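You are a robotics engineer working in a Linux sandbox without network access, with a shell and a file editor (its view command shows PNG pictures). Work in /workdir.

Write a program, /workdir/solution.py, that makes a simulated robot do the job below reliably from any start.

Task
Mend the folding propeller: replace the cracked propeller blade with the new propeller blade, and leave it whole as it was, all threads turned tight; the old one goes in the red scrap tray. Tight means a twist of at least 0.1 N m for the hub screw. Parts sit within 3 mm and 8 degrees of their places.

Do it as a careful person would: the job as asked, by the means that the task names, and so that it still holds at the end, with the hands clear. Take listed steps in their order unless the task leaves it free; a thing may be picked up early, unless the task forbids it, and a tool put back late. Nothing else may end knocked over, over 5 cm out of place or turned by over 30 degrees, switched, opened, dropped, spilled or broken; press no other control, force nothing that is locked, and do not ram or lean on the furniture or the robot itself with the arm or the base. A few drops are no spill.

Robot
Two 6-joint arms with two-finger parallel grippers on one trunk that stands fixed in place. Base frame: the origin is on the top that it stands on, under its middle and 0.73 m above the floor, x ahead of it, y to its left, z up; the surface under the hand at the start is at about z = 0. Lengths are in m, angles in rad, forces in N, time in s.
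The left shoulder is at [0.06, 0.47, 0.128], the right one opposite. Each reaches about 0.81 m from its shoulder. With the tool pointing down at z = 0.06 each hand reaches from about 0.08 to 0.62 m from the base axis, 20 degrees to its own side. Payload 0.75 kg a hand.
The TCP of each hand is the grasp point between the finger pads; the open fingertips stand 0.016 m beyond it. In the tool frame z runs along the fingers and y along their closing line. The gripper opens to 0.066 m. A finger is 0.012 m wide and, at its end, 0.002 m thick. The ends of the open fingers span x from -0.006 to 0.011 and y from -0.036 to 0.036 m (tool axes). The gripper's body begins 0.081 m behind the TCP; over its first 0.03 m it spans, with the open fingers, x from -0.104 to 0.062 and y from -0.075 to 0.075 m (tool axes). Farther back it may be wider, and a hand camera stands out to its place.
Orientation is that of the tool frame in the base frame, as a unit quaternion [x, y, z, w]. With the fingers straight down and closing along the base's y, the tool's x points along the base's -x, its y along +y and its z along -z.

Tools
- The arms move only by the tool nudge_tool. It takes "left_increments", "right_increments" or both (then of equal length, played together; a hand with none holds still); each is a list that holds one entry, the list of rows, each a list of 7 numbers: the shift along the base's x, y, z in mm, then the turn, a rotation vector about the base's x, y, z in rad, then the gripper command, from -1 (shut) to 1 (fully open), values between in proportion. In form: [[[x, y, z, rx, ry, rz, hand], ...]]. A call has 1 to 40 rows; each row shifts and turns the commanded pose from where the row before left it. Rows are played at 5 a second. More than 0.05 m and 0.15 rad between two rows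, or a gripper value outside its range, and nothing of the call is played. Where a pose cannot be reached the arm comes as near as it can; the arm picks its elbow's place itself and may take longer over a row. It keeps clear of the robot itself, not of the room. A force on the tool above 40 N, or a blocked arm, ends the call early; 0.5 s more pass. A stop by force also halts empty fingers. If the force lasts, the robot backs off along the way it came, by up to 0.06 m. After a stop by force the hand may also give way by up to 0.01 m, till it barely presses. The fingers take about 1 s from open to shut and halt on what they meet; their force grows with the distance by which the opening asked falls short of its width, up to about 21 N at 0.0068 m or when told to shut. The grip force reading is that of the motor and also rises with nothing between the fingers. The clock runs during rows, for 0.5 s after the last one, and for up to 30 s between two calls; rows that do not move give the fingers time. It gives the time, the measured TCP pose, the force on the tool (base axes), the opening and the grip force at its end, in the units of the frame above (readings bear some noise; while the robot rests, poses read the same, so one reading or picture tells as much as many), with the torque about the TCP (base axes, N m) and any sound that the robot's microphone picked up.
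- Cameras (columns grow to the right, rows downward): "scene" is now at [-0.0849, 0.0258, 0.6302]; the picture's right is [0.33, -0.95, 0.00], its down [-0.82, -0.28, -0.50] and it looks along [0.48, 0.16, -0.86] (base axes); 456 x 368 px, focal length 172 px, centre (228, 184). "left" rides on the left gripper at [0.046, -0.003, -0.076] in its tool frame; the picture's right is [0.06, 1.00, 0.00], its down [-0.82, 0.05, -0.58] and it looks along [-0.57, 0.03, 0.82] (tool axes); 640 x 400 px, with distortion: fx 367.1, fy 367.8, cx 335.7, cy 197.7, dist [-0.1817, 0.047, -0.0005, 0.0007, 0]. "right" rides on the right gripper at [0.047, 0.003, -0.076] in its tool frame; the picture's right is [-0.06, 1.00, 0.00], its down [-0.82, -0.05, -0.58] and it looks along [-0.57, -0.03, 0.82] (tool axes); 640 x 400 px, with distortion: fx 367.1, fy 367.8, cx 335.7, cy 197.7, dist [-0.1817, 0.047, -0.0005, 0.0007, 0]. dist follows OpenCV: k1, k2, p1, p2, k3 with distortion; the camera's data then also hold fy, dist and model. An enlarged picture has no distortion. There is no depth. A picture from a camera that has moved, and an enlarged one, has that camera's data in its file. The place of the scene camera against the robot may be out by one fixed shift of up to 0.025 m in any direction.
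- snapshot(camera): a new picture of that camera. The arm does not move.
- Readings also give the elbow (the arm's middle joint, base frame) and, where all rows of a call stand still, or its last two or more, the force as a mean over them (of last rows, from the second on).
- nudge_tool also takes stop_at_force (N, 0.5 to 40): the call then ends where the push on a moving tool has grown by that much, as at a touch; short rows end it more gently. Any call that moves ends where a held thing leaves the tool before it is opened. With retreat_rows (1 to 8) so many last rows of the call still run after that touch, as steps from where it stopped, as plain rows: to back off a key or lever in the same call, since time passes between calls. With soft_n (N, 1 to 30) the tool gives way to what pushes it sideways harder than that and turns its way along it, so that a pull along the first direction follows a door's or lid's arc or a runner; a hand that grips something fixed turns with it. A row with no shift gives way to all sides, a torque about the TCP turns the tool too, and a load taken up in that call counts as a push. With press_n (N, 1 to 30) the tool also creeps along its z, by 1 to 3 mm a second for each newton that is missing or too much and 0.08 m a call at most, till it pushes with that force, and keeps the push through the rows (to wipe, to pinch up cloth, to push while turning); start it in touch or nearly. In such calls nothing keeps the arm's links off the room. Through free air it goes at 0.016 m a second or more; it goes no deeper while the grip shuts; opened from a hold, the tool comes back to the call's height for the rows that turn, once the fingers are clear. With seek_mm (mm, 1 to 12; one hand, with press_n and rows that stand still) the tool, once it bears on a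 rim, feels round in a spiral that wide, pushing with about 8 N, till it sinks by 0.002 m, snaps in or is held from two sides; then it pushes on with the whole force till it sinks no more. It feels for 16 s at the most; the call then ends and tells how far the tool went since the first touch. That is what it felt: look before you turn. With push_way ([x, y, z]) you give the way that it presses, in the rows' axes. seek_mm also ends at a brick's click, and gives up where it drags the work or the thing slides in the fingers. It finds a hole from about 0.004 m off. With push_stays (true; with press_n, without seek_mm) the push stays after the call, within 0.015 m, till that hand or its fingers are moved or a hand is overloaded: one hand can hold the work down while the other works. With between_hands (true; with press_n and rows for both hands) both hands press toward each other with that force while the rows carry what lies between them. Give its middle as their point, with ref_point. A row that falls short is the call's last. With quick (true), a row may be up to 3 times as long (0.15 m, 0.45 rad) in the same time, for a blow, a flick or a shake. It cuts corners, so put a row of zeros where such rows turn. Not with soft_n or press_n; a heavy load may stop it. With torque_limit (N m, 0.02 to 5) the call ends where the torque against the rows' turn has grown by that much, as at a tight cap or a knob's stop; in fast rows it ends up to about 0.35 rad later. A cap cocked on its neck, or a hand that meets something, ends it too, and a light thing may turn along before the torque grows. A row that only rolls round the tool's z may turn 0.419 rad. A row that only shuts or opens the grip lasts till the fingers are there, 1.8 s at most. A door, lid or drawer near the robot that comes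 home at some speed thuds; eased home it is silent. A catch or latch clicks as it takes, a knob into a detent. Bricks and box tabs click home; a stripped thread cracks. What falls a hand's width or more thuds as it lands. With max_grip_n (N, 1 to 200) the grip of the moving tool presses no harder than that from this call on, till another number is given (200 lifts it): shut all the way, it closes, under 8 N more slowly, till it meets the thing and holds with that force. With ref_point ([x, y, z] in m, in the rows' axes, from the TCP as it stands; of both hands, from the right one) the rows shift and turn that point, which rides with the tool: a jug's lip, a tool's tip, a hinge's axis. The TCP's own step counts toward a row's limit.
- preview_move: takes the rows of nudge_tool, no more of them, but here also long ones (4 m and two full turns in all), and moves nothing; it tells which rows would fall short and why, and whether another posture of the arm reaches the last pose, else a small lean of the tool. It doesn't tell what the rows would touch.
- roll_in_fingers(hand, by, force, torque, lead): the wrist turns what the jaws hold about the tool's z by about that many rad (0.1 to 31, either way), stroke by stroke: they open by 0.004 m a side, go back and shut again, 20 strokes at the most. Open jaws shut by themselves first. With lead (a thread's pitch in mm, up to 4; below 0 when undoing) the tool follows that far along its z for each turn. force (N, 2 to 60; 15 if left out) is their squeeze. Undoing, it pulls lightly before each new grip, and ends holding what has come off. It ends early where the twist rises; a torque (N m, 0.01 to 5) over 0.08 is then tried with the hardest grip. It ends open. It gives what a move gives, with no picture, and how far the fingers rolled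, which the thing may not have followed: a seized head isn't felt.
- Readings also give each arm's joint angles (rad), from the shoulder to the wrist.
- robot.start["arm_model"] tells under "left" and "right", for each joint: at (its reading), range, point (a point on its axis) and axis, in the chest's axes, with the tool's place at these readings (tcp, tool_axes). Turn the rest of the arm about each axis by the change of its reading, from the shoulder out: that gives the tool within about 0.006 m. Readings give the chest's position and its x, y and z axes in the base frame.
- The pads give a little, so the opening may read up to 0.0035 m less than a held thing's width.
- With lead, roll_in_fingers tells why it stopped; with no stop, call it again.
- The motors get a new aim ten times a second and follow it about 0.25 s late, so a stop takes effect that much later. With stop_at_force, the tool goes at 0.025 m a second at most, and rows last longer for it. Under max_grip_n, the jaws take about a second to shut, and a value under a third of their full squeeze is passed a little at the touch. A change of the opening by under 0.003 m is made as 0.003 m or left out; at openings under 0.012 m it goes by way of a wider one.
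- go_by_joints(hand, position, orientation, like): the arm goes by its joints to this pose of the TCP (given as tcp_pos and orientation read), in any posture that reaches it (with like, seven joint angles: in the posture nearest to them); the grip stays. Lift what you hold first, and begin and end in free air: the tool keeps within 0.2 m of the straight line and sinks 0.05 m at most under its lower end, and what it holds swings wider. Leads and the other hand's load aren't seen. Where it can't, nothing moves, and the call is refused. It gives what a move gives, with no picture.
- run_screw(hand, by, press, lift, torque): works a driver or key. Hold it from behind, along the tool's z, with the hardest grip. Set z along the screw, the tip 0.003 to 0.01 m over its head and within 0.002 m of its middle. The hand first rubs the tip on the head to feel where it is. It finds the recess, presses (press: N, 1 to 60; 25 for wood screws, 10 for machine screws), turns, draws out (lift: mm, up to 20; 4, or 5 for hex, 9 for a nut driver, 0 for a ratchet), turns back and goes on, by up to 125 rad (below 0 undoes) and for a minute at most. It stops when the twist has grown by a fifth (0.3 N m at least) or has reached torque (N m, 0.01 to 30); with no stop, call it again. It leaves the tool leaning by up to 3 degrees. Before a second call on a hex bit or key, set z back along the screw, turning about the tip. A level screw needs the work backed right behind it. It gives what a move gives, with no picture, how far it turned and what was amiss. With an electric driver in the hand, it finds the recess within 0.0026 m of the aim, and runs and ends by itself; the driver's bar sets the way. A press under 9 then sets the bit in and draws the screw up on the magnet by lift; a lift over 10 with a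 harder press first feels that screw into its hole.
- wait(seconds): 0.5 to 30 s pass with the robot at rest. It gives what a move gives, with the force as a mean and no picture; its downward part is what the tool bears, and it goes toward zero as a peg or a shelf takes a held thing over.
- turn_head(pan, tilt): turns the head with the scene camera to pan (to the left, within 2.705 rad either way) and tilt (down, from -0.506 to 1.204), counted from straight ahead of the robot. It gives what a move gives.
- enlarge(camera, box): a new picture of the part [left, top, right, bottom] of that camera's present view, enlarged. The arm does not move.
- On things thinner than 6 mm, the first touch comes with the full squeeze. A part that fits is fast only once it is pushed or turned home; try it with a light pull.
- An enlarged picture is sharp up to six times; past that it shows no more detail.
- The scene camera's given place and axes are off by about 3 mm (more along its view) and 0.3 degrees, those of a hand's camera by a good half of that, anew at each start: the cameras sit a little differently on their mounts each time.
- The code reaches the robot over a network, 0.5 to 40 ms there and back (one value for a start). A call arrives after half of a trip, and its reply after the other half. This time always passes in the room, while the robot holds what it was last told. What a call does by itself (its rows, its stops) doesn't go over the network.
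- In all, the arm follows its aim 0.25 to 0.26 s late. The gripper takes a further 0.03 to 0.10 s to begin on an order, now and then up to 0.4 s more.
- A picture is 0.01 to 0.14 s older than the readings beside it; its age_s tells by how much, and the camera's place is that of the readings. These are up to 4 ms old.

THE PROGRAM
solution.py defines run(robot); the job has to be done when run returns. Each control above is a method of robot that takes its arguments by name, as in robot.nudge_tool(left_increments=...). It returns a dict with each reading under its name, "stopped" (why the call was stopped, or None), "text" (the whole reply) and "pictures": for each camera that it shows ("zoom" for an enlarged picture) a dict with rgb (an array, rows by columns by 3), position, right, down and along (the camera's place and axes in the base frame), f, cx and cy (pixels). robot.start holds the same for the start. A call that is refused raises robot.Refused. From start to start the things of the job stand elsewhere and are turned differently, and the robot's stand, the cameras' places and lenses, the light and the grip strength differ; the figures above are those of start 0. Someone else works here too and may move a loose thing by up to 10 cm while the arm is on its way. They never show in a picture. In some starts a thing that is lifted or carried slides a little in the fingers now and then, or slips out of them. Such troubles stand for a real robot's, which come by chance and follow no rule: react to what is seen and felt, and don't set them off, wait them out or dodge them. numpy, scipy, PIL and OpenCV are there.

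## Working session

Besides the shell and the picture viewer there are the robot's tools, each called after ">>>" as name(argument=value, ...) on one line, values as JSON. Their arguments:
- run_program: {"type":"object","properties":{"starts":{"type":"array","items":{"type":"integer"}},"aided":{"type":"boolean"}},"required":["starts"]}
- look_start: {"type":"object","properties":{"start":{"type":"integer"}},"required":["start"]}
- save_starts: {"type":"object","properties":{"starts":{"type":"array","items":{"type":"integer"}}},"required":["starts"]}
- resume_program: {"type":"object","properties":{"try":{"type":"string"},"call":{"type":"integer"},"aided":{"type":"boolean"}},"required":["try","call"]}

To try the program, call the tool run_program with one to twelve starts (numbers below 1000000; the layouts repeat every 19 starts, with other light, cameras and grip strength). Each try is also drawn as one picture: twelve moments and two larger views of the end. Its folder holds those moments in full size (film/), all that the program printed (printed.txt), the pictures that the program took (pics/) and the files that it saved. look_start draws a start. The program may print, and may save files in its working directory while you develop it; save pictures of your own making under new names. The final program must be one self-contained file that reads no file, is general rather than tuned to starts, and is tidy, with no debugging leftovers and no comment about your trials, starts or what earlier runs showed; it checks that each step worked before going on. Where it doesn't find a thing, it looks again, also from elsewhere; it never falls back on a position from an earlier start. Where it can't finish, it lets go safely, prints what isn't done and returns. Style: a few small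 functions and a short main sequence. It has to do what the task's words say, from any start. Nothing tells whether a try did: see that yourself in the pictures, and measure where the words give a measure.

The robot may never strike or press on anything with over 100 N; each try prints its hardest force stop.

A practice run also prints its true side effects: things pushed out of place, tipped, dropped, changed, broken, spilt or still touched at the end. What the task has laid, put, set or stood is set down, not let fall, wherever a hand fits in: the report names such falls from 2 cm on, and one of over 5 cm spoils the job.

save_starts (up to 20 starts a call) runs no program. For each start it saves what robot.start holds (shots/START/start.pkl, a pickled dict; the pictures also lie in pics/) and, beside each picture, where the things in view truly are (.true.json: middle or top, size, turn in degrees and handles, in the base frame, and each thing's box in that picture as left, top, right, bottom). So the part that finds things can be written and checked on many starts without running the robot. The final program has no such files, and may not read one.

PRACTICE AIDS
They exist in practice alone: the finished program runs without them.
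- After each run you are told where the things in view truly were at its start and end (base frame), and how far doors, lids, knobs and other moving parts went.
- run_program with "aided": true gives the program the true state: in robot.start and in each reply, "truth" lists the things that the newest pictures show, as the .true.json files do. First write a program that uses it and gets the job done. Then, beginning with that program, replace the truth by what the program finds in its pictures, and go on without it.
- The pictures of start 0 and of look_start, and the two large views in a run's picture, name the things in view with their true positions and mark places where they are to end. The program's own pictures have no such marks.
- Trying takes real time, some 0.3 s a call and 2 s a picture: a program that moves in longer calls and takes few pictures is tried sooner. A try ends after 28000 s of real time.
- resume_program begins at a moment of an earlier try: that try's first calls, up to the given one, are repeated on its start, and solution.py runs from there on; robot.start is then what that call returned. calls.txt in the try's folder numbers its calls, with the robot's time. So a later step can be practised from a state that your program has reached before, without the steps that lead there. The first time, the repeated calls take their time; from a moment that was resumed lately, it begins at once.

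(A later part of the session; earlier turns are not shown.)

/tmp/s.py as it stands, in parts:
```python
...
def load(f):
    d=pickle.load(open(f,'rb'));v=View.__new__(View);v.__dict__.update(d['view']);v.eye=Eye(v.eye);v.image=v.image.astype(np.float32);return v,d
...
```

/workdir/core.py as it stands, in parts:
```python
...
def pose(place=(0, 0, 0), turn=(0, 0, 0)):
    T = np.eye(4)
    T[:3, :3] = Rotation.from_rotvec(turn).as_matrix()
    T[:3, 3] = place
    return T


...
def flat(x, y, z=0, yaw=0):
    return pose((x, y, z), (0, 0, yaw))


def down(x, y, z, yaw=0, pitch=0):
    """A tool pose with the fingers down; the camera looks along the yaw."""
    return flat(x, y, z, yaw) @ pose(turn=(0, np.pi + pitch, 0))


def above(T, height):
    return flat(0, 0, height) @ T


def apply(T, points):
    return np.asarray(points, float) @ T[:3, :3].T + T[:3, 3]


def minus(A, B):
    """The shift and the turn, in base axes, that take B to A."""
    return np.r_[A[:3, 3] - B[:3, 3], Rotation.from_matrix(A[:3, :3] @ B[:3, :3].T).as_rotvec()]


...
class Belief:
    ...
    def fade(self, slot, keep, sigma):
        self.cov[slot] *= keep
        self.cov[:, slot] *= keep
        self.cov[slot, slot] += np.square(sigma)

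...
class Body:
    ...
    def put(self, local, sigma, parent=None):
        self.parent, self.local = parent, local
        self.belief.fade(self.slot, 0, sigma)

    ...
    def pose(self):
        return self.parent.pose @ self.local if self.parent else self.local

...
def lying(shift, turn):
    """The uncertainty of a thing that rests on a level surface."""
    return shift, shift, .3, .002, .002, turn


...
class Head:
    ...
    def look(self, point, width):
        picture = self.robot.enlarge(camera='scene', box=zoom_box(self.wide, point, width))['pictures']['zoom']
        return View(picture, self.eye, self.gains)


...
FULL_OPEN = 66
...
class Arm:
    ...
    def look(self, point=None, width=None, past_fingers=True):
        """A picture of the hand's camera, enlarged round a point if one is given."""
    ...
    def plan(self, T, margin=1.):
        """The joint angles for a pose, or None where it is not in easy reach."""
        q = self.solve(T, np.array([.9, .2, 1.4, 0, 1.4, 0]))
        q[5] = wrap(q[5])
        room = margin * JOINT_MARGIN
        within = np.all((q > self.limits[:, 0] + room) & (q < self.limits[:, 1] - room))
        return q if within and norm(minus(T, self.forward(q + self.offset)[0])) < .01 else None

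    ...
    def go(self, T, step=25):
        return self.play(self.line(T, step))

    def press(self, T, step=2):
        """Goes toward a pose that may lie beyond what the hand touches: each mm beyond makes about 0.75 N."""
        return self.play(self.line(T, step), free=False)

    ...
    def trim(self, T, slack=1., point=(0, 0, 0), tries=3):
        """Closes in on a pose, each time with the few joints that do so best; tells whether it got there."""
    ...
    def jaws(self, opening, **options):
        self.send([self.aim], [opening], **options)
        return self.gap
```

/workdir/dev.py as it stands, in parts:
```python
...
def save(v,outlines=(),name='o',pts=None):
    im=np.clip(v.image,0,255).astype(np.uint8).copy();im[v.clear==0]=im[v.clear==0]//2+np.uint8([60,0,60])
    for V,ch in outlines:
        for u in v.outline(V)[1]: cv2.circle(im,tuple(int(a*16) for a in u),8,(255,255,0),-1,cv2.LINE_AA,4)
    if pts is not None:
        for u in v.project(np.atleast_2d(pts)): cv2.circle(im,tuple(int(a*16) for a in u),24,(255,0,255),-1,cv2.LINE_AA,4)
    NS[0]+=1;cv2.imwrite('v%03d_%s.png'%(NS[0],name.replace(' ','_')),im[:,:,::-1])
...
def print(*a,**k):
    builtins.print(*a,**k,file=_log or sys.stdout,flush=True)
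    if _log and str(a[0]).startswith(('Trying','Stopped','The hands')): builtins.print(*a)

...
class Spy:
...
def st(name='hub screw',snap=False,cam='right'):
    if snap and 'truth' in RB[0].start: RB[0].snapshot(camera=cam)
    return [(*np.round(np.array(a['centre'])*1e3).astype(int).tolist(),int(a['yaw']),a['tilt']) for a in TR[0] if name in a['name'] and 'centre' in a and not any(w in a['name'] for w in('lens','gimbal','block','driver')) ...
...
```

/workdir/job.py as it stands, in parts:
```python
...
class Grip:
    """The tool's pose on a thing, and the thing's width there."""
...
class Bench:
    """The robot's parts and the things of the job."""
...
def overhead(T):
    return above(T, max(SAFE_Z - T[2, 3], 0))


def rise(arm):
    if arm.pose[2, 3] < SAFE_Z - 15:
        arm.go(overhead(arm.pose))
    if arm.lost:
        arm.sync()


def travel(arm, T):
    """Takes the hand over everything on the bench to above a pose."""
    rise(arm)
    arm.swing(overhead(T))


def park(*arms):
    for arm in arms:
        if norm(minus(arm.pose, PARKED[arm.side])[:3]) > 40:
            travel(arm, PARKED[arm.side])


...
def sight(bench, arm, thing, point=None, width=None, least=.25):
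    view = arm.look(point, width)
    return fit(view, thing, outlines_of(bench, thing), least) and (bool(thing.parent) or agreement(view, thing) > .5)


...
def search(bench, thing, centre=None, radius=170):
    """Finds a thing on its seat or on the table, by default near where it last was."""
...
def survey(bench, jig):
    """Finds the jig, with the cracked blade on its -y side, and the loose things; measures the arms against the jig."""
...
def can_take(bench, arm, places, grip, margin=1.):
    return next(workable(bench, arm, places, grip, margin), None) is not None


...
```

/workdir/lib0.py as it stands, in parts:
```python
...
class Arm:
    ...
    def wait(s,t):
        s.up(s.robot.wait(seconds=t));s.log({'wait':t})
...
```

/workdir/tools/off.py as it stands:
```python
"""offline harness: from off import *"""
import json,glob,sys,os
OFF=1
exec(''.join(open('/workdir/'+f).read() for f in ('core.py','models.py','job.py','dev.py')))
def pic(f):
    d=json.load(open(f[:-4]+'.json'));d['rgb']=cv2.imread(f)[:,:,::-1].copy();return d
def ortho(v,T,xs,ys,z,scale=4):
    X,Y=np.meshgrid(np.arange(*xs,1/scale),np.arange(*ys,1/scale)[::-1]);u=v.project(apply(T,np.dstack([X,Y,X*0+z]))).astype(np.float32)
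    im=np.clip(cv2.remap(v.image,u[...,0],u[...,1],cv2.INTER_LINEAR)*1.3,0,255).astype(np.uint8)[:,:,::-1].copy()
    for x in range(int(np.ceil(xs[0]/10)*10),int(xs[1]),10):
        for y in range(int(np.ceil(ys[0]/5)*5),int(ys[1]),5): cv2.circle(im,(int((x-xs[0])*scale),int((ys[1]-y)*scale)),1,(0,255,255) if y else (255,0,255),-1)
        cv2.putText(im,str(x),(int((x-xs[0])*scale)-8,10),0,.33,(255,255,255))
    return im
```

```bash
cd /workdir && sed -n 341,700p job.py
```

```text
def check_tray(bench, blade):
    """Makes sure that the tray is still under a held blade; gives how it has shifted."""
    tray, before = bench.tray, bench.tray.pose
    if agreement(table_view(bench), tray) < .7:
        raise Mishap('the scrap tray is not where it was')
    tray.put(before, lying(4, .03))
    fit(blade.parent.look().without([apply(blade.pose, np.vstack([hull for hull, _ in BLADE]))]), tray, least=.2)
    return tray.pose @ inv(before)


def set_down(bench, thing, place):
    """Carries a held thing to a place on a level surface and lets go of it there."""
    arm, hand = thing.parent, lambda height: above(place, height) @ inv(thing.local)
    travel(arm, hand(0))
    if place[2, 3] > 2:
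        place = check_tray(bench, thing) @ place
    arm.go(hand(30))
    examine(bench, thing)
    arm.go(hand(12), 8)
    arm.trim(hand(9), 2.5, tries=2)
    arm.press(hand(-1.5), 3)
    show(arm, 'set', hand(0))  #D
    check_hold(bench, thing)
    if thing.pose[2, 3] > place[2, 3] + 8:
        raise Mishap(f'the place for the {thing.name} is not free')
    arm.jaws(thing.grip.width + 9)
    thing.put(flat(*thing.pose[:2, 3], place[2, 3], yaw_of(thing.pose)), lying(3, .04))
    arm.go(above(arm.pose, 25), 6)
    rise(arm)


def carry(bench, thing, places, lift=25):
    """Takes a thing to the first of these places that an arm can; tells whether there is one."""
    for margin in (2, 1):
        for arm, grip in ways_to_take(bench, thing, margin):
            for place in workable(bench, arm, places, grip, margin):
                print('carry', thing.name, arm.side, pr(minus(grip.pose, down(0, 0, 0))), 'to', pr(minus(place, np.eye(4))))  #D
                take(bench, arm, thing, grip, lift)
                set_down(bench, thing, place)
                return True
    return False


def hand_over(bench, blade, takers):
    """Lays a blade where one of these arms can have it with its grip; tells whether there is such a place."""
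    spots = relay_spots(bench)
    for margin in (2, 1):
        for (taker, next_grip), (arm, grip) in product(takers, ways_to_take(bench, blade, margin)):
            for spot in workable(bench, arm, spots[taker.may_reach(spots @ next_grip.pose)], grip, margin):
                if can_take(bench, taker, spot[None], next_grip, margin):
                    print('hand over', blade.name, arm.side, BLADE_GRIPS.index(grip), 'to', pr(minus(spot, np.eye(4))), taker.side, BLADE_GRIPS.index(next_grip))  #D
                    take(bench, arm, blade, grip)
                    set_down(bench, blade, spot)
                    return True
    return False


def bring_to(bench, blade, takers):
    """Passes a blade over the table until one of these arms can have it with its grip."""
    any_grip = [(arm, grip) for grip in BLADE_GRIPS for arm in dict(takers)]
    for _ in range(4):
        if any(way in takers for way in ways_to_take(bench, blade, 1)):
            return
        if not (hand_over(bench, blade, takers) or hand_over(bench, blade, any_grip)):
            break
    raise Failure(f'the {blade.name} cannot be brought into reach')


def watch_hub(bench, part):
    """Measures a held part and the hub under it in one picture, and a blade's tip against its fork."""
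    arm, jig = bench.right, bench.jig
    if part is bench.new:
        tip = arm.look(apply(part.pose, (135, 0, 0)), 110)
        fit(tip, part, BLADE[2:], .2)
        fit(tip.without([apply(part.pose, BLADE[2][0])]), jig, FORK, .2)
    view = arm.look(apply(jig.pose, (0, 0, 70)), 95)
    fit(view, part, BLADE[:2] if part is bench.new else outlines_of(bench, part), .2)
    fit(view.without(hull for hull, _ in placed(part, part.outlines)), jig, BARE_HUB, .2)


def mount(bench, part, entry, push):
    """Lowers a held part over its peg, which it meets so many mm above its seat, and pushes it home.

    The cap slides in the fingers under the push, so its snap tells that it is home.
    """
    arm, seat = bench.right, lambda: bench.jig.pose @ part.seat
    hand, height = lambda up: above(seat(), up) @ inv(part.local), lambda: (part.pose - seat())[2, 3]
    tell = lambda tag: print(tag, pr(minus(part.pose, seat())), arm.reply['right_wrist_force'], st(part.name[-5:], True)[-2:])  #D
    travel(arm, hand(entry + 20))
    arm.go(hand(entry + 20))
    arm.heard = ''
    for attempt in range(12):
        if attempt % 3 == 0 or part is bench.cap:
            examine(bench, part)
            watch_hub(bench, part)
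        arm.go(hand(entry + 5), 5)
        check_hold(bench, part)
        part.put(part.local, (.3, .1, .3, .003, .015, .005), arm)
        watch_hub(bench, part)
        aside = .35 * np.sqrt(attempt) * np.array([-np.sin(2.4 * attempt - 2.4), -np.cos(2.4 * attempt - 2.4)])
        arm.trim(flat(*aside) @ hand(entry + 3), .9, part.local[:3, 3])
        arm.press(above(arm.pose, entry - 7 - height()))
        arm.wiggle()
        tell('in')  #D
        if height() < entry - 4.5:
            arm.press(above(arm.pose, -push - height()), 3)
            tell('seated')  #D
            if 'snap' in arm.heard if part is bench.cap else height() < 3:
                break
        arm.go(above(arm.pose, entry + 5 - height()), 5)
    else:
        raise Mishap(f'the {part.name} does not go onto the hub')
    arm.press(arm.pose)
    arm.jaws(part.grip.width + 10)
    part.put(part.seat, (.4, .4, .3, .003, .003, .03), bench.jig)
    arm.go(above(arm.pose, 30), 5)
    if not sight(bench, arm, part, apply(part.pose, (0, 0, 8)), 100):
        raise Mishap(f'the {part.name} does not sit on the hub')
    tell('left')  #D


# ---------------------------------------------------------------- the screws

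SWEEP, SCREW_GAP = .55, 18
THREAD, PAST_SEAT = 6., .06  # in turns, of 1 mm each


def screw_grip(bench, screw, height, roll=0):
    """The tool's pose round a screw's head, with the fingertips so high above the plate."""
    return bench.plate.pose @ down(screw.x, 0, 19.2 + height, np.pi * (screw.x > 0)) @ pose((1.5, 0, 0), (0, 0, roll))


def stroke_ends(bench, screw, way):
    """The tool's roll at the start and the end of a stroke: the boss and the wrist's range limit it."""
    arm = bench.right
    room = arm.limits[5] + [.06, -.06] - arm.plan(screw_grip(bench, screw, 0), -1)[5]
    return np.clip([-SWEEP, SWEEP], *room)[::way]


def watch_screw(bench, screw):
    """Measures the angle of a screw's cross; gives roughly how far its head stands above the plate."""
    plate = bench.plate
    view = bench.right.look(apply(plate.pose, (.7 * screw.x, 0, 8)), 60)
    LOUD[0] = 0  #D
    fit(view, plate, least=.2)
    LOUD[0] = 1  #D
    centres = grid([screw.x], np.arange(-1.5, 1.6, .1), np.arange(6, 16.5, .15))
    likeness = head_likeness(view, apply(plate.pose, centres))
    best = centres[likeness.argmax()]
    notches, face = view.circles(apply(plate.pose, best), (3.1, 3.7), 120)[0]
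    wave = np.tanh(np.abs(notches - face) / .25) @ np.exp(4j * np.arange(120) * np.pi / 60)
    screw.angle = np.angle(wave) / 4
    dump(bench, view, screw.x, best, wave); TRUE[0] += ' L%.2f' % likeness.max()  #D
    return best[2] - 8


def reach_screw(bench, screw, way):
    """Brings the open fingers down round a screw's head."""
    arm = bench.right
    hand = lambda extra, roll=0: screw_grip(bench, screw, max(screw.out - 2, .5) + extra, roll)
    arm.jaws(SCREW_GAP)
    travel(arm, hand(0))
    fit(arm.look(), bench.jig, BASE + moved(PLATE_SEAT, PLATE), .25)
    for extra in (24, 11):
        arm.go(hand(extra))
        sight(bench, arm, bench.plate, apply(bench.plate.pose, (0, 0, 10)), 75)
    arm.go(hand(1), 4)
    arm.trim(hand(1))
    arm.go(hand(1, stroke_ends(bench, screw, way)[0]))
    watch_screw(bench, screw)


def stroke(bench, screw, way, press=0):
    """Rolls a screw's head once between the fingers, clockwise if the way is 1; tells whether it followed.

    With a press, in mm, the fingertips bear on the plate, which takes the load off the head while it turns.
    """
    arm, before, (first, last) = bench.right, screw.angle, stroke_ends(bench, screw, way)
    start = screw_grip(bench, screw, -press or max(screw.out - 2, .7), first)
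    if norm(minus(start, arm.pose) * [1, 1, .7, 20, 20, 20]) > 1:
        arm.play(arm.line(start, 25), free=not press)
    was = minus(arm.pose, start)  #D
    sweep = last - first
    if arm.roll((0, 0), (sweep, 0), (0, 0), (0, SCREW_GAP), (-sweep, SCREW_GAP), (0, SCREW_GAP), rate=.4):
        reach_screw(bench, screw, way)
    height, likely = watch_screw(bench, screw), .55 * abs(sweep)
    turned = likely + wrap(4 * (way * (before - screw.angle) - likely)) / 4
    screw.out -= way * turned / (2 * np.pi)
    screw.out += np.clip(np.clip(screw.out, height - 2.2, height + 2.2) - screw.out, -.2, .2)
    print('  s', screw.x, way, 'out %.2f h %.1f sh %.2f' % (screw.out, height, turned / abs(sweep)), 'P%g' % press, was[:3].round(1), minus(arm.pose, start)[:3].round(1), TRUE[0], 'F%.0f' % arm.reply['right_wrist_force'][2])  #D
    return turned > .3 * abs(sweep)


def undo(bench, screw):
    """Runs a screw out of its thread; it stays standing in the plate."""
    screw.out, stalls = min(screw.out, THREAD - .7), 0
    reach_screw(bench, screw, -1)
    for _ in range(100):
        stiff = screw.out < .15 or stalls > 0 and screw.out < 2
        stalls = 0 if stroke(bench, screw, -1, stiff * min(2 + 3 * stalls, 11)) else stalls + 1
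        if screw.out > THREAD + .35:
            return
    raise Failure('a hub screw does not come out')


def tighten(bench, screw):
    """Runs a screw down and on past its seat, until the fingers slip round it however hard they bear on the plate."""
    stalls = 0
    reach_screw(bench, screw, 1)
    for _ in range(100):
        followed = stroke(bench, screw, 1, (screw.out < .45 or stalls > 0) * min(2 + 3 * stalls, 8))
        stalls = 0 if followed or screw.out > 2.5 else stalls + 1
        if stalls >= (3 if screw.out < -PAST_SEAT else 7):
            return
    raise Failure('a hub screw does not go in')


# ---------------------------------------------------------------- the steps

def put_aside(bench, part, lift=45):
    places = relay_spots(bench) if part.outlines is BLADE else parking_spots(bench, part)
    if not carry(bench, part, places, lift):
        raise Failure(f'there is no room in reach for the {part.name}')


def remove_cap(bench, cap):
    if cap.parent:
        put_aside(bench, cap)


def remove_plate(bench, plate):
    if plate.parent is bench.jig:
        for screw in bench.screws:
            undo(bench, screw)
    if plate.parent:
        put_aside(bench, plate, 40)


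def in_tray(bench):
    place, score = find(bench.head.look(bench.tray.pose[:3, 3], 320), SCRAP_MARKS, bench.tray.pose[:3, 3], 110)
    print('in tray %.2f' % score, pr(minus(place, np.eye(4))))  #D
    return score > .8 and norm(apply(inv(bench.tray.pose) @ place, (78, 0, 0))) < 35


def scrap(bench, blade):
    search(bench, bench.tray)
    if not in_tray(bench):
        bring_to(bench, blade, [(arm, grip) for grip, arm in product(BLADE_GRIPS, bench.arms)
                                if can_take(bench, arm, tray_spots(bench), grip)])
        carry(bench, blade, tray_spots(bench))
    park(*bench.arms)
    if not in_tray(bench):
        raise Mishap(f'the {blade.name} is not in the tray')


def fit_blade(bench, blade):
    bring_to(bench, blade, [(bench.right, RING_GRIP)])
    take(bench, bench.right, blade, RING_GRIP)
    mount(bench, blade, 9.7, 2)


def fit_plate(bench, plate):
    take(bench, bench.right, plate, PLATE_GRIP, 40)
    for screw in bench.screws:
        screw.out = THREAD
    mount(bench, plate, 27, 2)


def tighten_screws(bench, _):
    for screw in bench.screws:
        tighten(bench, screw)


def fit_cap(bench, cap):
    take(bench, bench.right, cap, CAP_GRIP, 45)
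    mount(bench, cap, 10, 14)


def recover(bench, thing):
    """Takes the hands out of the way and finds the thing again, unless it is still held."""
    if thing.parent in bench.arms and not bench.holder(thing):
        thing.put(inv(bench.jig.pose) @ thing.pose, np.zeros(6), bench.jig)
    park(*bench.arms)
    if not bench.holder(thing) and not (thing is bench.old and in_tray(bench)):
        search(bench, thing)
        if thing is bench.plate and all(screw.out > THREAD - .1 for screw in bench.screws):
            orient_plate(bench)


def persist(bench, step, thing, tries=6):
    for attempt in range(tries):
        try:
            if attempt:
                recover(bench, thing)
            return step(bench, thing)
        except Mishap as mishap:
            print(f'Trying again: {mishap}')
            report(bench)  #D
    raise Failure('it went wrong too often')


def let_go(bench):
    """Puts down whatever is still held and takes the hands clear."""
    try:
        for thing in (bench.cap, bench.plate, bench.old, bench.new):
            if bench.holder(thing):
                put_aside(bench, thing)
        park(*bench.arms)
    except (Failure, bench.robot.Refused) as failure:
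        print(f'The hands could not be cleared: {failure}')


STEPS = [('find the parts', survey, 'jig'),
         ('take the spinner cap off', remove_cap, 'cap'),
         ('undo the screws and take the hub plate off', remove_plate, 'plate'),
         ('put the cracked blade in the scrap tray', scrap, 'old'),
         ('set the new blade on its pin', fit_blade, 'new'),
         ('put the hub plate back', fit_plate, 'plate'),
         ('turn the screws tight', tighten_screws, 'plate'),
         ('push the spinner cap on', fit_cap, 'cap')]


def run(robot):
    robot = Spy(robot)  #D
    bench, todo = Bench(robot), list(STEPS)
    try:
        while todo:
            _, step, part = todo[0]
            stage(bench, step.__name__)  #D
            persist(bench, step, getattr(bench, part))
            todo.pop(0)
    except (Failure, robot.Refused) as failure:
        print(f'Stopped, as {failure}. Not done: ' + '; '.join(name for name, _, _ in todo))
    let_go(bench)
    stage(bench, 'end')  #D
```

```bash
cd /workdir && cat dev.py && cat e.py && cat mk fin lg && cat tools/ed.py tools/plan.py tools/turns.py
```

```text
import pickle, sys
np.set_printoptions(precision=3,suppress=True,linewidth=170)
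NS=[0];LOUD=[1]
def pr(d): return str(np.round(np.r_[d[:3],np.degrees(d[3:])],1))
def save(v,outlines=(),name='o',pts=None):
    im=np.clip(v.image,0,255).astype(np.uint8).copy();im[v.clear==0]=im[v.clear==0]//2+np.uint8([60,0,60])
    for V,ch in outlines:
        for u in v.outline(V)[1]: cv2.circle(im,tuple(int(a*16) for a in u),8,(255,255,0),-1,cv2.LINE_AA,4)
    if pts is not None:
        for u in v.project(np.atleast_2d(pts)): cv2.circle(im,tuple(int(a*16) for a in u),24,(255,0,255),-1,cv2.LINE_AA,4)
    NS[0]+=1;cv2.imwrite('v%03d_%s.png'%(NS[0],name.replace(' ','_')),im[:,:,::-1])
_fit=fit
def fit(view,body,outlines=None,least=.4):
    A=inv(view.eye.pose)@body.pose;B=body.pose;ok=_fit(view,body,outlines,least);ol=placed(body,outlines or body.outlines);n=m=0;px=max(.6,.25*view.focal[0]/norm(ol[0][0].mean(0)-view.eye.pose[:3,3]))
    for h,c in ol:
        _,u,nn=view.outline(h);o,g=view.edges(c,u,nn,2+px);n+=len(u);m+=int((g&(abs(o)<.4+px)).sum())
    if LOUD[0]:
        save(view,ol,body.name);print('  fit%d'%NS[0],body.name,ok,m,n,'rel',pr(minus(inv(view.eye.pose)@body.pose,A)),'at',pr(minus(body.pose,np.eye(4))))
    return ok
def show(a,tag='',T=None):
    r=a.reply;print(tag,a.side[0],'t%.0f'%r['time_s'],pr(minus(a.pose,down(0,0,0) if T is None else T)),'F',np.array(r[a.side+'_wrist_force']),'gap %.1f'%a.gap,(r['stopped'] or '')[:90],r.get('heard') or '')
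def truths(robot,cam='scene'): return robot.snapshot(camera=cam).get('truth',[])
def truth(robot,*names,cam='scene'):
    for t in truths(robot,cam):
        if any(n in t['name'] for n in names): print('   T',t['name'],t.get('centre'),'yaw',t['yaw'],'tilt',t.get('tilt'),t.get('foot_top_z'))
class _P(pickle.Pickler):
    def persistent_id(s,o):
        if hasattr(o,'Refused') and not isinstance(o,type): return 'robot'
        if isinstance(o,type) and o.__name__ in globals() and globals()[o.__name__] is o and o.__module__ not in sys.modules: return o.__name__
        if isinstance(o,type) and o.__name__ in ('Belief','Body','View','Head','Arm','Bench','Grip','Screw'): return o.__name__
def keep(obj,name='state'): _P(open(name+'.pkl','wb')).dump(obj)
def restore(robot,f):
    u=pickle.Unpickler(open('/workdir/runs/'+f,'rb'))
    class U(pickle.Unpickler):
        def persistent_load(s,k): return robot if k=='robot' else globals()[k]
    return U(open('/workdir/runs/'+f,'rb')).load()
_take=Arm.take
def _t(s,r):
    if r.get('stopped') or r.get('heard'): print('  !!',s.side,'t%.1f'%r['time_s'],(r.get('stopped') or '')[:110],r.get('heard') or '')
    return _take(s,r)
Arm.take=_t

import builtins
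_log=open('log.txt','w') if __name__!='solution' and 'OFF' not in globals() else None
def print(*a,**k):
    builtins.print(*a,**k,file=_log or sys.stdout,flush=True)
    if _log and str(a[0]).startswith(('Trying','Stopped','The hands')): builtins.print(*a)

TR=[[]];TRUE=[''];RB=[None];ND=[0]
class Spy:
    def __init__(s,r): s.r=r;s.Refused=r.Refused;s.start=r.start;RB[0]=s
    def __getattr__(s,k):
        f=getattr(s.r,k)
        def g(**a):
            r=f(**a)
            if k in('snapshot','enlarge'): TR[0]=r.get('truth',[])
            return r
        return g
def st(name='hub screw',snap=False,cam='right'):
    if snap and 'truth' in RB[0].start: RB[0].snapshot(camera=cam)
    return [(*np.round(np.array(a['centre'])*1e3).astype(int).tolist(),int(a['yaw']),a['tilt']) for a in TR[0] if name in a['name'] and 'centre' in a and not any(w in a['name'] for w in('lens','gimbal','block','driver'))]
def report(b):
    if 'truth' in RB[0].start:
        st(snap=True,cam='scene');print('  TRUTH',*[(n,st(n)) for n in('cracked','blade','hub plate','hub screw','spinner','red scrap')])
def stage(b,name):
    print('=====',name,b.robot.wait(seconds=.5)['time_s']);keep(b,name);report(b)
def again(robot,f,side='right',opening=None):
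    b=restore(robot,f)
    for a in b.arms:
        a.take(robot.start);a.lost=True;a.aim=a.q+a.sag
    if opening is not None: getattr(b,side).opening=opening
    return b
class Eye:
    def __init__(s,T): s.pose=T
def dump(b,view,x,best,wave):
    p=apply(b.plate.pose,(x,0,0));t=[a for a in st() if abs(a[1]-p[1])<15]
    TRUE[0]='T z%d %d e%.0f'%(t[0][2]-73,t[0][3],(np.degrees(np.angle(wave)/4)-t[0][3]+45)%90-45) if t else ''
    TRUE[0]+=' y%.1f w%.2f'%(best[1],abs(wave)/120)
    ND[0]+=1
    if ND[0]%6==1:
        v=dict(view.__dict__);v['eye']=view.eye.pose;v.pop('channels',0);v.pop('colours',0);v['image']=np.clip(v['image'],0,255).astype(np.uint8)
        pickle.dump(dict(view=v,plate=b.plate.pose,x=x,truth=t,best=best),open('d%03d.pkl'%ND[0],'wb'))
def resume(robot,folder,name):
    robot=Spy(robot);b=restore(robot,folder+'/'+name+'.pkl');relink(b);todo=STEPS[[s[1].__name__ for s in STEPS].index(name):]
    for _,step,part in todo:
        stage(b,step.__name__);persist(b,step,getattr(b,part))
    let_go(b);stage(b,'end')
def relink(b):
    b.new.outlines=b.old.outlines=BLADE;b.cap.grip=CAP_GRIP;b.plate.grip=PLATE_GRIP
    for t in (b.new,b.old):
        if t.grip: t.grip=[g for g in BLADE_GRIPS if np.allclose(g.pose,t.grip.pose)][0]
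import traceback
_run=run
def run(robot):
    try: (globals().get('main') or _run)(robot)
    except Exception as e:
        print(traceback.format_exc());builtins.print('CRASH',repr(e)[:150])
def trial(b,x,pitch,depth,roll,flip,force=200):
    arm,t=b.left,b.new;w={23:21,135:22,146:18.5}[x]
    g=Grip(pose(turn=(roll,0,0))@down(x,0,6*abs(np.sin(pitch)),flip,pitch)@pose((0,0,-16)),w);hand=lambda h=0:above(t.pose@g.pose,h)
    if not can_take(b,arm,t.pose[None],g): return
    arm.opening=FULL_OPEN;travel(arm,hand());LOUD[0]=0
    for height,width in ((None,None),(55,None),(22,95)):
        if height: arm.opening=w+(10 if width else 30);arm.go(hand(height))
        b.belief.fade(t.slot,1,np.multiply(lying(3,.03),[1,1,0,0,0,1]));sight(b,arm,t,apply(hand(),(0,0,12)) if width else None,width)
    arm.go(hand(6),8);arm.trim(hand(5),1.5,tries=2);arm.press(hand(depth))
    a=minus(arm.pose,hand())[2];fa=arm.reply['left_wrist_force'][2]
    arm.jaws(0,max_grip_n=force);arm.send([arm.aim]*3);c=minus(arm.pose,hand())[2];fc=arm.reply['left_wrist_force'][2];gap=arm.gap
    home=t.pose;top=hand(25);arm.go(top,4);tr=[q for q in st('blade',True,'left') if q[2]<55]
    print('TRIAL x%d p%.2f f%d d%.0f r%.2f | z %.1f F%.0f -> z %.1f F%.0f gap %.1f (%.1f) %.1f'%(x,pitch,flip>1,depth,roll,a,fa,c,fc,gap,w,arm.gap),[q[2:5:2] for q in tr])
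    arm.press(hand(2),3);arm.jaws(w+12,max_grip_n=200);arm.go(hand(25),6);rise(arm);park(arm)
    search(b,t)
    return [q for q in st('blade',True,'scene') if q[2]<55][0][4]>90
def main(robot):
    robot=Spy(robot);b=Bench(robot);survey(b,b.jig);arm=b.left;t=b.new
    rng=np.random.default_rng(int(abs(robot.start['left_tcp_pos'][0])*1e4))
    n=0
    while robot.wait(seconds=.5)['time_s']<520 and n<400:
        n+=1
        if trial(b,rng.choice([23,135,135,146,146]),rng.choice([0,.25,.25,.45]),rng.choice([-3,-5]),rng.choice([-.08,0,.08]),rng.choice([0,np.pi])): print('FLIPPED');break
#!/bin/bash
cd /workdir; touch job.py; cat core.py models.py job.py dev.py e.py > solution.py
#!/bin/bash
cd /workdir; cat core.py models.py job.py | grep -v '  #D$' > solution.py
#!/bin/bash
# lg RUN START [pattern]
grep -v '^  fit.*True' /workdir/runs/$1_start$2/log.txt | grep -E "${3:-.}" | tr -s ' ' | cut -c1-${W:-150}
def sub(f,a,b,n=1):
    f='/workdir/'+f;s=open(f).read();assert s.count(a)>=1,(f,a);open(f,'w').write(s.replace(a,b) if n==0 else s.replace(a,b,n))
def cut(f,a,b,new):
    f='/workdir/'+f;s=open(f).read();i=s.index(a);j=s.index(b,i) if b else len(s);open(f,'w').write(s[:i]+new+s[j:])
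from off import *
import time,off,multiprocessing as mp
L=pickle.load(open('/workdir/layouts.pkl','rb'));G=off.__dict__;P=builtins.print;out=[];G['print']=lambda *a:None
G['Grip']=type('Grip',(),{'__new__':lambda c,*a:object.__new__(c)}) ;b=restore(None,'084_start9/end.pkl')
b.new.grip=b.old.grip=None;relink(b);b.screws=[Screw(-18),Screw(18)]
def seg(p,c,yaw,l,w):
    d=p[...,:2]-np.array(c);c_,s_=np.cos(yaw),np.sin(yaw);u=d[...,0]*c_+d[...,1]*s_;v=-d[...,0]*s_+d[...,1]*c_
    return np.hypot(np.maximum(abs(u)-l/2,0),np.maximum(abs(v)-w/2,0))
def tk(b,arm,t,g,lift=0): out.append('%s%s'%(arm.side[0],BLADE_GRIPS.index(g) if g in BLADE_GRIPS else ''))
def sd(b,t,p): t.parent,t.local=None,p;out.append('(%d %d %d)'%(*p[:2,3],np.degrees(yaw_of(p))))
G.update(take=tk,set_down=sd,search=lambda *a:0,park=lambda *a:0,mount=lambda *a:0,in_tray=lambda b:b.old.pose[2,3]==4)
def one(k):
    s=k%19;l=L[s];rng=np.random.default_rng(k)
    for a in (b.left,b.right): a.error[:]=0;a.error[:6]=rng.normal(size=6)*[.02,.012,.012,.03,.04,.03]
    t0=time.time();hub=np.array(l.get('hub',(.255,-.05)))*1e3;f=lambda n:(np.array(l[n][:2])*1e3,np.radians(l[n][2]))
    b.jig.local=flat(*hub);b.tray.parent=None;b.tray.local=flat(*f('tray')[0],0,f('tray')[1]);out.clear()
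    b.new.parent=None;b.new.local=flat(*f('new')[0],0,f('new')[1])@pose((-78,0,0))
    for t in (b.old,b.cap,b.plate): t.parent,t.local=b.jig,t.seat
    far=(hub[0]+102)*630/558-85;lx=f('tray')[0][0]+55
    def clr(b):
        o=[((( hub[0]-31+far)/2,hub[1]),0,far-hub[0]+31,400),(*f('drv'),208,40),(*f('tray'),240,90),((0,0),0,110,110),(*f('blk'),76,36),((lx+100,60),0,200,420)]
        o+=[(apply(t.pose,(78,0,0))[:2],yaw_of(t.pose),184,37) for t in (b.new,b.old) if not t.parent]+[(t.pose[:2,3],0,58,58) for t in (b.cap,b.plate) if not t.parent]
        return lambda p:np.min([seg(p,*a) for a in o],0)
    G['clearance']=clr
    try: put_aside(b,b.cap);put_aside(b,b.plate);scrap(b,b.old);out.append('|');fit_blade(b,b.new)
    except Failure as e: out.append('FAIL '+str(e))
    return '%d/%d %s %.0fs'%(s,k,' '.join(out),time.time()-t0)
if __name__=='__main__':
  with mp.Pool(int(os.cpu_count())) as p:
    for r in p.imap(one,range(int(sys.argv[1]),int(sys.argv[2]))): P(r,flush=True)
import re,sys,glob,numpy as np
for f in sorted(glob.glob('/workdir/runs/%s_start*/log.txt'%sys.argv[1])):
    S={}
    for l in open(f):
        m=re.match(r'  s (\S+) (\S+) out (\S+) h (\S+) sh (\S+) (P\S*) *\[(.*?)\] \[(.*?)\] (?:T z(\S+) (\S+) e(\S+))? y(\S+) w(\S+) L(\S+)',l)
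        if m: S.setdefault((int(m[2]),int(m[1])),[]).append([float(m[i] or 'nan') for i in(3,4,5,9,10,11,14)])
    for (way,x),a in S.items():
        a=np.array(a);y=a[:,4];ok=~np.isnan(y);d=(-way*np.diff(y[ok])+100)%360-100
        c=(6-a[0,0] if way>0 else a[0,0])+np.r_[0,np.cumsum(d)]/360;true=6-c if way>0 else c;eh=a[ok,1]-np.clip(true,0,6)
        print(f.split('/')[-2][9:],way,x,'n',len(a),'out %.2f true %.2f'%(a[-1,0],true[-1]),'herr %.1f %.1f %.1f'%(eh.min(),eh.mean(),eh.max()),'ang %.0f L %.2f'%(np.nanmax(abs(a[:,5])),a[:,6].min()),'step %.0f..%.0f'%(d[:-8].min(),d[:-8].max()),(np.round(true[-8:]*360).astype(int).tolist() if way>0 else ''))
```

```bash
cd /workdir; grep -hE 'TRIAL' runs/087_start*/log.txt | cut -c1-150 | sort | head -60; ls runs/088_start5 | head; ls runs/088_start5/film | head -3; ls shots | tr '\n' ' '; python3 -c "
import pickle;L=pickle.load(open('layouts.pkl','rb'))
for k in range(19): print(k,L[k])"
```

```text
TRIAL x104 p-0.45 f0 d-1 F9 | z 1.0 F7 -> z 1.0 F6 gap 28.9 (28.4) 1.5 [(5, 0)]
TRIAL x104 p-0.45 f0 d-1 F9 | z 1.9 F8 -> z 1.4 F11 gap 32.7 (28.4) 0.4 [(5, 0)]
TRIAL x104 p-0.45 f0 d-5 F200 | z 1.4 F16 -> z 3.0 F17 gap 24.4 (28.4) 1.0 [(17, 75)]
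TRIAL x104 p-0.45 f1 d-1 F200 | z 3.3 F8 -> z 7.2 F14 gap 13.5 (28.4) 0.9 [(18, 78)]
TRIAL x104 p0.25 f1 d-1 F200 | z -1.0 F1 -> z 6.1 F16 gap 12.2 (28.4) 0.4 [(18, 80)]
TRIAL x104 p0.25 f1 d-3 F200 | z -1.1 F6 -> z -1.5 F4 gap 27.4 (28.4) 27.4 [(29, 1)]
TRIAL x104 p0.25 f1 d-3 F200 | z 0.0 F8 -> z 4.7 F19 gap 15.3 (28.4) 1.0 [(22, 76)]
TRIAL x104 p0.45 f1 d-1 F9 | z -0.8 F0 -> z 0.6 F3 gap 20.4 (28.4) 0.0 [(5, 0)]
TRIAL x104 p0.45 f1 d-1 F9 | z -1.0 F-2 -> z -1.6 F-0 gap 27.7 (28.4) 0.0 [(5, 0)]
TRIAL x104 p0.45 f1 d-3 F200 | z -1.4 F4 -> z 3.8 F18 gap 14.1 (28.4) 0.4 [(20, 84)]
TRIAL x135 p-0.25 f0 d-3 F9 | z 1.0 F12 -> z 1.8 F9 gap 21.3 (22.0) 0.0 [(5, 0)]
TRIAL x135 p-0.45 f0 d-5 F9 | z 1.9 F19 -> z 2.0 F16 gap 26.5 (22.0) 0.0 [(5, 0)]
TRIAL x135 p-0.45 f1 d-5 F200 | z 2.4 F2 -> z 5.3 F9 gap 0.0 (22.0) 0.0 [(5, 0)]
TRIAL x135 p0.25 f1 d-1 F200 | z -1.2 F-0 -> z 4.6 F13 gap 8.2 (22.0) 0.2 [(25, 84)]
TRIAL x135 p0.25 f1 d-3 F200 | z -1.7 F1 -> z -1.7 F3 gap 19.8 (22.0) 19.8 [(31, 2)]
TRIAL x135 p0.25 f1 d-5 F200 | z -0.5 F11 -> z -0.9 F9 gap 19.8 (22.0) 19.8 [(31, 1)]
TRIAL x135 p0.45 f1 d-3 F200 | z -1.1 F6 -> z -1.3 F6 gap 20.2 (22.0) 20.0 [(20, 10)]
TRIAL x135 p0.45 f1 d-3 F9 | z -2.1 F2 -> z -2.0 F2 gap 20.6 (22.0) 2.2 [(5, 0)]
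TRIAL x45 p-0.25 f0 d-1 F200 | z -0.7 F0 -> z 5.8 F13 gap 18.5 (30.5) 3.2 [(23, 73)]
TRIAL x45 p0.25 f0 d-5 F9 | z -2.2 F6 -> z -1.9 F1 gap 31.5 (30.5) 31.5 [(33, 1)]
TRIAL x45 p0.25 f1 d-3 F200 | z -1.2 F3 -> z 5.0 F16 gap 17.4 (30.5) 2.1 [(22, 71)]
TRIAL x45 p0.25 f1 d-5 F9 | z -1.6 F12 -> z -1.8 F15 gap 31.9 (30.5) 0.0 [(5, 0)]
TRIAL x45 p0.45 f0 d-1 F9 | z -1.1 F-1 -> z 0.8 F1 gap 23.6 (30.5) 0.0 [(5, 0)]
TRIAL x45 p0.45 f0 d-5 F200 | z -2.5 F8 -> z 3.8 F23 gap 18.2 (30.5) 1.9 [(23, 73)]
TRIAL x58 p-0.25 f0 d-1 F200 | z -1.1 F-0 -> z 9.9 F18 gap 11.2 (33.0) 1.6 [(19, 72)]
TRIAL x58 p-0.25 f0 d-5 F200 | z -1.3 F12 -> z 1.6 F15 gap 23.7 (33.0) 1.9 [(19, 72)]
TRIAL x58 p-0.25 f1 d-5 F9 | z 1.2 F13 -> z 0.9 F16 gap 32.7 (33.0) 0.0 [(5, 0)]
TRIAL x58 p-0.25 f1 d-5 F9 | z 1.2 F17 -> z 1.0 F17 gap 40.2 (33.0) 10.2 [(5, 0)]
TRIAL x58 p0.25 f1 d-1 F9 | z -1.5 F1 -> z -1.5 F4 gap 30.8 (33.0) 14.1 [(5, 0)]
TRIAL x76 p-0.25 f0 d-1 F9 | z -0.9 F1 -> z -0.6 F2 gap 30.9 (32.6) 0.0 [(5, 0)]
TRIAL x76 p-0.25 f0 d-5 F9 | z -0.2 F7 -> z 0.2 F5 gap 29.6 (32.6) 0.0 [(5, 0)]
TRIAL x76 p-0.25 f1 d-1 F200 | z 0.5 F5 -> z 7.4 F17 gap 16.0 (32.6) 1.0 [(17, 79)]
TRIAL x76 p-0.25 f1 d-1 F200 | z 0.6 F4 -> z 6.2 F10 gap 18.1 (32.6) 1.3 [(18, 77)]
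TRIAL x76 p-0.25 f1 d-3 F200 | z -0.4 F8 -> z 4.4 F19 gap 19.0 (32.6) 1.1 [(20, 77)]
TRIAL x76 p-0.25 f1 d-5 F200 | z 1.3 F18 -> z 5.9 F20 gap 19.2 (32.6) 1.2 [(17, 75)]
TRIAL x76 p-0.25 f1 d-5 F9 | z 0.9 F19 -> z 0.9 F14 gap 0.0 (32.6) 0.0 [(5, 0)]
TRIAL x76 p-0.45 f0 d-5 F9 | z -0.1 F10 -> z -0.3 F11 gap 31.6 (32.6) 11.2 [(5, 0)]
TRIAL x76 p0.25 f0 d-1 F9 | z -2.5 F-1 -> z 0.3 F2 gap 22.9 (32.6) 0.0 [(5, 0)]
TRIAL x76 p0.25 f1 d-1 F9 | z -1.0 F-1 -> z 0.3 F3 gap 28.4 (32.6) 0.0 [(5, 0)]
TRIAL x76 p0.25 f1 d-1 F9 | z -1.9 F-0 -> z -1.8 F1 gap 31.9 (32.6) 12.5 [(5, 0)]
calls.txt
film
film.png
log.txt
pics
printed.txt
solution.py
v001_fingers.png
v002_fingers.png
v003_locate.png
00_0s.png
01_14s.png
02_28s.png
0 1 10 11 12 13 14 15 16 17 18 2 3 4 5 6 7 8 9 0 {'new': (0.125, 0.093, -66.0), 'hub': (0.305, 0.0), 'tray': (0.42, 0.22, -90.0), 'blk': (0.43, 0.017, -120.0), 'drv': (0.115, -0.178, 106.0)}
1 {'new': (0.194, 0.057, -133.0), 'hub': (0.355, -0.05), 'tray': (0.47, 0.17, -90.0), 'drv': (0.173, -0.236, 78.0), 'blk': (0.423, -0.137, -96.0)}
2 {'new': (0.185, 0.082, 171.0), 'hub': (0.355, -0.05), 'tray': (0.47, 0.17, -90.0), 'drv': (0.377, -0.308, 45.0), 'blk': (0.455, -0.158, -113.0)}
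3 {'new': (0.19, 0.233, -125.0), 'hub': (0.255, -0.05), 'tray': (0.347, 0.028, -89.0), 'blk': (0.347, -0.211, -62.0), 'drv': (0.115, -0.156, 61.0)}
4 {'new': (0.162, -0.085, -46.0), 'hub': (0.355, -0.15), 'tray': (0.47, 0.07, -90.0), 'drv': (0.269, -0.349, 114.0), 'blk': (0.462, -0.307, -124.0)}
5 {'new': (0.061, 0.144, 33.0), 'hub': (0.305, -0.05), 'blk': (0.402, -0.201, -113.0), 'tray': (0.42, 0.17, -90.0), 'drv': (0.134, -0.133, 118.0)}
6 {'new': (0.142, 0.074, -128.0), 'hub': (0.305, -0.05), 'tray': (0.42, 0.17, -90.0), 'blk': (0.386, -0.032, -77.0), 'drv': (0.156, -0.258, 78.0)}
7 {'new': (0.173, 0.041, -155.0), 'hub': (0.355, -0.05), 'blk': (0.459, -0.202, -72.0), 'drv': (0.175, -0.215, 52.0), 'tray': (0.47, 0.17, -90.0)}
8 {'new': (0.191, 0.049, -26.0), 'hub': (0.355, -0.05), 'tray': (0.47, 0.17, -90.0), 'blk': (0.462, -0.112, -117.0), 'drv': (0.165, -0.235, 67.0)}
9 {'new': (0.164, 0.031, -69.0), 'tray': (0.37, 0.17, -90.0), 'blk': (0.382, -0.201, -83.0), 'drv': (0.037, -0.174, 102.0)}
10 {'new': (0.228, 0.184, 71.0), 'hub': (0.305, -0.1), 'tray': (0.42, 0.12, -90.0), 'blk': (0.4, -0.156, -108.0), 'drv': (0.143, -0.237, 109.0)}
11 {'new': (0.185, 0.105, 28.0), 'hub': (0.355, -0.05), 'drv': (0.24, -0.141, 92.0), 'tray': (0.47, 0.17, -90.0), 'blk': (0.461, -0.139, -57.0)}
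12 {'new': (0.156, 0.084, -91.0), 'hub': (0.305, -0.05), 'tray': (0.42, 0.17, -90.0), 'blk': (0.429, -0.169, -122.0), 'drv': (0.127, -0.152, 92.0)}
13 {'new': (0.309, 0.201, -4.0), 'hub': (0.355, -0.1), 'drv': (0.23, -0.281, 114.0), 'blk': (0.485, -0.187, -80.0), 'tray': (0.47, 0.12, -90.0)}
14 {'new': (0.179, 0.053, 30.0), 'hub': (0.355, -0.1), 'tray': (0.47, 0.12, -90.0), 'drv': (0.126, -0.173, 122.0), 'blk': (0.507, -0.134, -90.0)}
15 {'new': (0.129, 0.074, -79.0), 'hub': (0.305, -0.1), 'tray': (0.42, 0.12, -90.0), 'blk': (0.419, -0.137, -107.0), 'drv': (0.123, -0.203, 111.0)}
16 {'new': (0.175, 0.003, -171.0), 'hub': (0.355, -0.05), 'blk': (0.433, -0.214, -109.0), 'drv': (0.229, -0.258, 85.0), 'tray': (0.424, 0.05, -90.0)}
17 {'new': (0.061, 0.107, 178.0), 'hub': (0.305, -0.1), 'tray': (0.42, 0.12, -90.0), 'blk': (0.408, -0.122, -104.0), 'drv': (0.142, -0.205, 65.0)}
18 {'new': (0.186, 0.161, 144.0), 'hub': (0.305, -0.1), 'tray': (0.42, 0.12, -90.0), 'blk': (0.406, -0.13, -117.0), 'drv': (0.11, -0.225, 91.0)}
```

View /workdir/runs/088_start5/v003_locate.png

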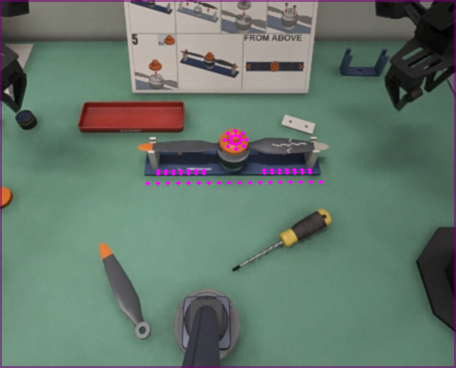

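```bash
cd /workdir && ls runs/088_start5/*.png | sed 's/.*\///' | tr '\n' ' '; cat tools/off.py; cat tools/mont.py; nproc
```

```text
film.png v001_fingers.png v002_fingers.png v003_locate.png v004_propeller_jig.png v005_locate.png v006_scrap_tray.png v007_locate.png v008_new_blade.png v009_propeller_jig.png v010_propeller_jig.png v011_propeller_jig.png v012_propeller_jig.png v013_propeller_jig.png v014_locate.png v015_locate.png v016_locate.png v017_locate.png """offline harness: from off import *"""
import json,glob,sys,os
OFF=1
exec(''.join(open('/workdir/'+f).read() for f in ('core.py','models.py','job.py','dev.py')))
def pic(f):
    d=json.load(open(f[:-4]+'.json'));d['rgb']=cv2.imread(f)[:,:,::-1].copy();return d
def ortho(v,T,xs,ys,z,scale=4):
    X,Y=np.meshgrid(np.arange(*xs,1/scale),np.arange(*ys,1/scale)[::-1]);u=v.project(apply(T,np.dstack([X,Y,X*0+z]))).astype(np.float32)
    im=np.clip(cv2.remap(v.image,u[...,0],u[...,1],cv2.INTER_LINEAR)*1.3,0,255).astype(np.uint8)[:,:,::-1].copy()
    for x in range(int(np.ceil(xs[0]/10)*10),int(xs[1]),10):
        for y in range(int(np.ceil(ys[0]/5)*5),int(ys[1]),5): cv2.circle(im,(int((x-xs[0])*scale),int((ys[1]-y)*scale)),1,(0,255,255) if y else (255,0,255),-1)
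        cv2.putText(im,str(x),(int((x-xs[0])*scale)-8,10),0,.33,(255,255,255))
    return im
import sys
from PIL import Image, ImageDraw
# usage: mont.py out cols scale files...
out,cols,sc=sys.argv[1],int(sys.argv[2]),float(sys.argv[3]); fs=sys.argv[4:]
ims=[Image.open(f).convert('RGB') for f in fs]
ims=[m.resize((int(m.width*sc),int(m.height*sc)),Image.LANCZOS) for m in ims]
w=max(m.width for m in ims);h=max(m.height for m in ims)
W=Image.new('RGB',(w*cols,h*((len(ims)+cols-1)//cols)))
for i,m in enumerate(ims):
    ImageDraw.Draw(m).text((3,3),'/'.join(fs[i].split('/')[-3:]).replace('/pics',''),fill=(255,255,0))
    W.paste(m,((i%cols)*w,(i//cols)*h))
W.save(out)
2
```

```bash
cd /workdir && cat > e.py <<'EOF'
def bt(cam='left'): return [q for q in st('blade',True,cam) if q[2]<55][:1]
def trial(b,x,pitch,flip,side,drag,depth,gapr):
    arm,t=b.left,b.new;w={76:33,104:28.4}[x]
    g=Grip(down(x,0,6*abs(np.sin(pitch)),flip,pitch)@pose((0,0,-16)),w);P=lambda dx=0,dy=0:t.pose@pose((dx,dy,0));hand=lambda h=0,dx=0,dy=0:above(P(dx,dy)@g.pose,h)
    if not can_take(b,arm,t.pose[None],g) or not can_take(b,arm,P(drag)[None],g): return
    t0=bt('scene')
    arm.opening=FULL_OPEN;travel(arm,hand());LOUD[0]=0
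    for height,width in ((None,None),(55,None),(22,95)):
        if height: arm.opening=w+(10 if width else 30);arm.go(hand(height))
        b.belief.fade(t.slot,1,np.multiply(lying(3,.03),[1,1,0,0,0,1]));sight(b,arm,t,apply(hand(),(0,0,12)) if width else None,width)
    arm.go(hand(6),8);arm.trim(hand(5),1.5,tries=2);arm.press(hand(depth))
    a=minus(arm.pose,hand())[2];fa=arm.reply['left_wrist_force'][2]
    arm.jaws(0);c=minus(arm.pose,hand())[2];fc=arm.reply['left_wrist_force'][2];gap=arm.gap
    arm.press(hand(20),2);g2=arm.gap;t1=bt();z1=minus(arm.pose,hand())[2]
    arm.go(hand(20,drag),10);t2=bt();z2=minus(arm.pose,hand())[2]
    if arm.gap>10:
        arm.press(hand(0,drag),3);arm.jaws(w+10);t3=[]
    else:
        arm.jaws(gapr);t3=bt();arm.go(hand(22,drag,30*side),3)
    arm.go(above(arm.pose,25),8);t4=bt()
    print('TRIAL x%d p%.2f f%d d%.0f side %d g%d drag %d | z %.1f F%.0f -> z %.1f F%.0f gap %.1f -> %.1f z %.1f %.1f'%(x,pitch,flip>1,depth,side,gapr,drag,a,fa,c,fc,gap,g2,z1,z2),t0,[q[0][2:5:2] for q in (t1,t2,t3) if q],t4)
    t.put(P(drag),lying(10,.1));rise(arm);park(arm);search(b,t)
    for turn in (1.57,-1.57,0,np.pi):
        T=t.pose@flat(25,0,0,turn)@down(0,0,45)
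        if arm.plan(T) is not None and arm.plan(overhead(T)) is not None:
            travel(arm,T);sight(b,arm,t);arm.go(T);v=arm.look(apply(t.pose,(20,0,5)),110);save(v,name='side%d_%d'%(np.degrees(turn),t4[0][4] if t4 else -1));break
    return 1
def main(robot):
    robot=Spy(robot);b=Bench(robot);survey(b,b.jig);arm=b.left;t=b.new
    rng=np.random.default_rng(int(abs(robot.start['left_tcp_pos'][0])*1e4))
    n=0;home=t.pose@pose((120*(t.pose[0,3]<20),0,0))
    while robot.wait(seconds=.5)['time_s']<480 and n<300:
        n+=1;off=(inv(t.pose)@home)[0,3]
        drag=off if abs(off)>25 else -40*(t.pose[0,0]>0 or -1)
        try: trial(b,rng.choice([76,104,104]),rng.choice([0,.25,.45,.45]),rng.choice([0,np.pi]),rng.choice([-1,1]),drag,rng.choice([-1.5,-3]),rng.choice([8,13]))
        except Mishap as m: print('mishap',m);park(arm);search(b,t)
EOF
./mk
```

```text
(no output)
```

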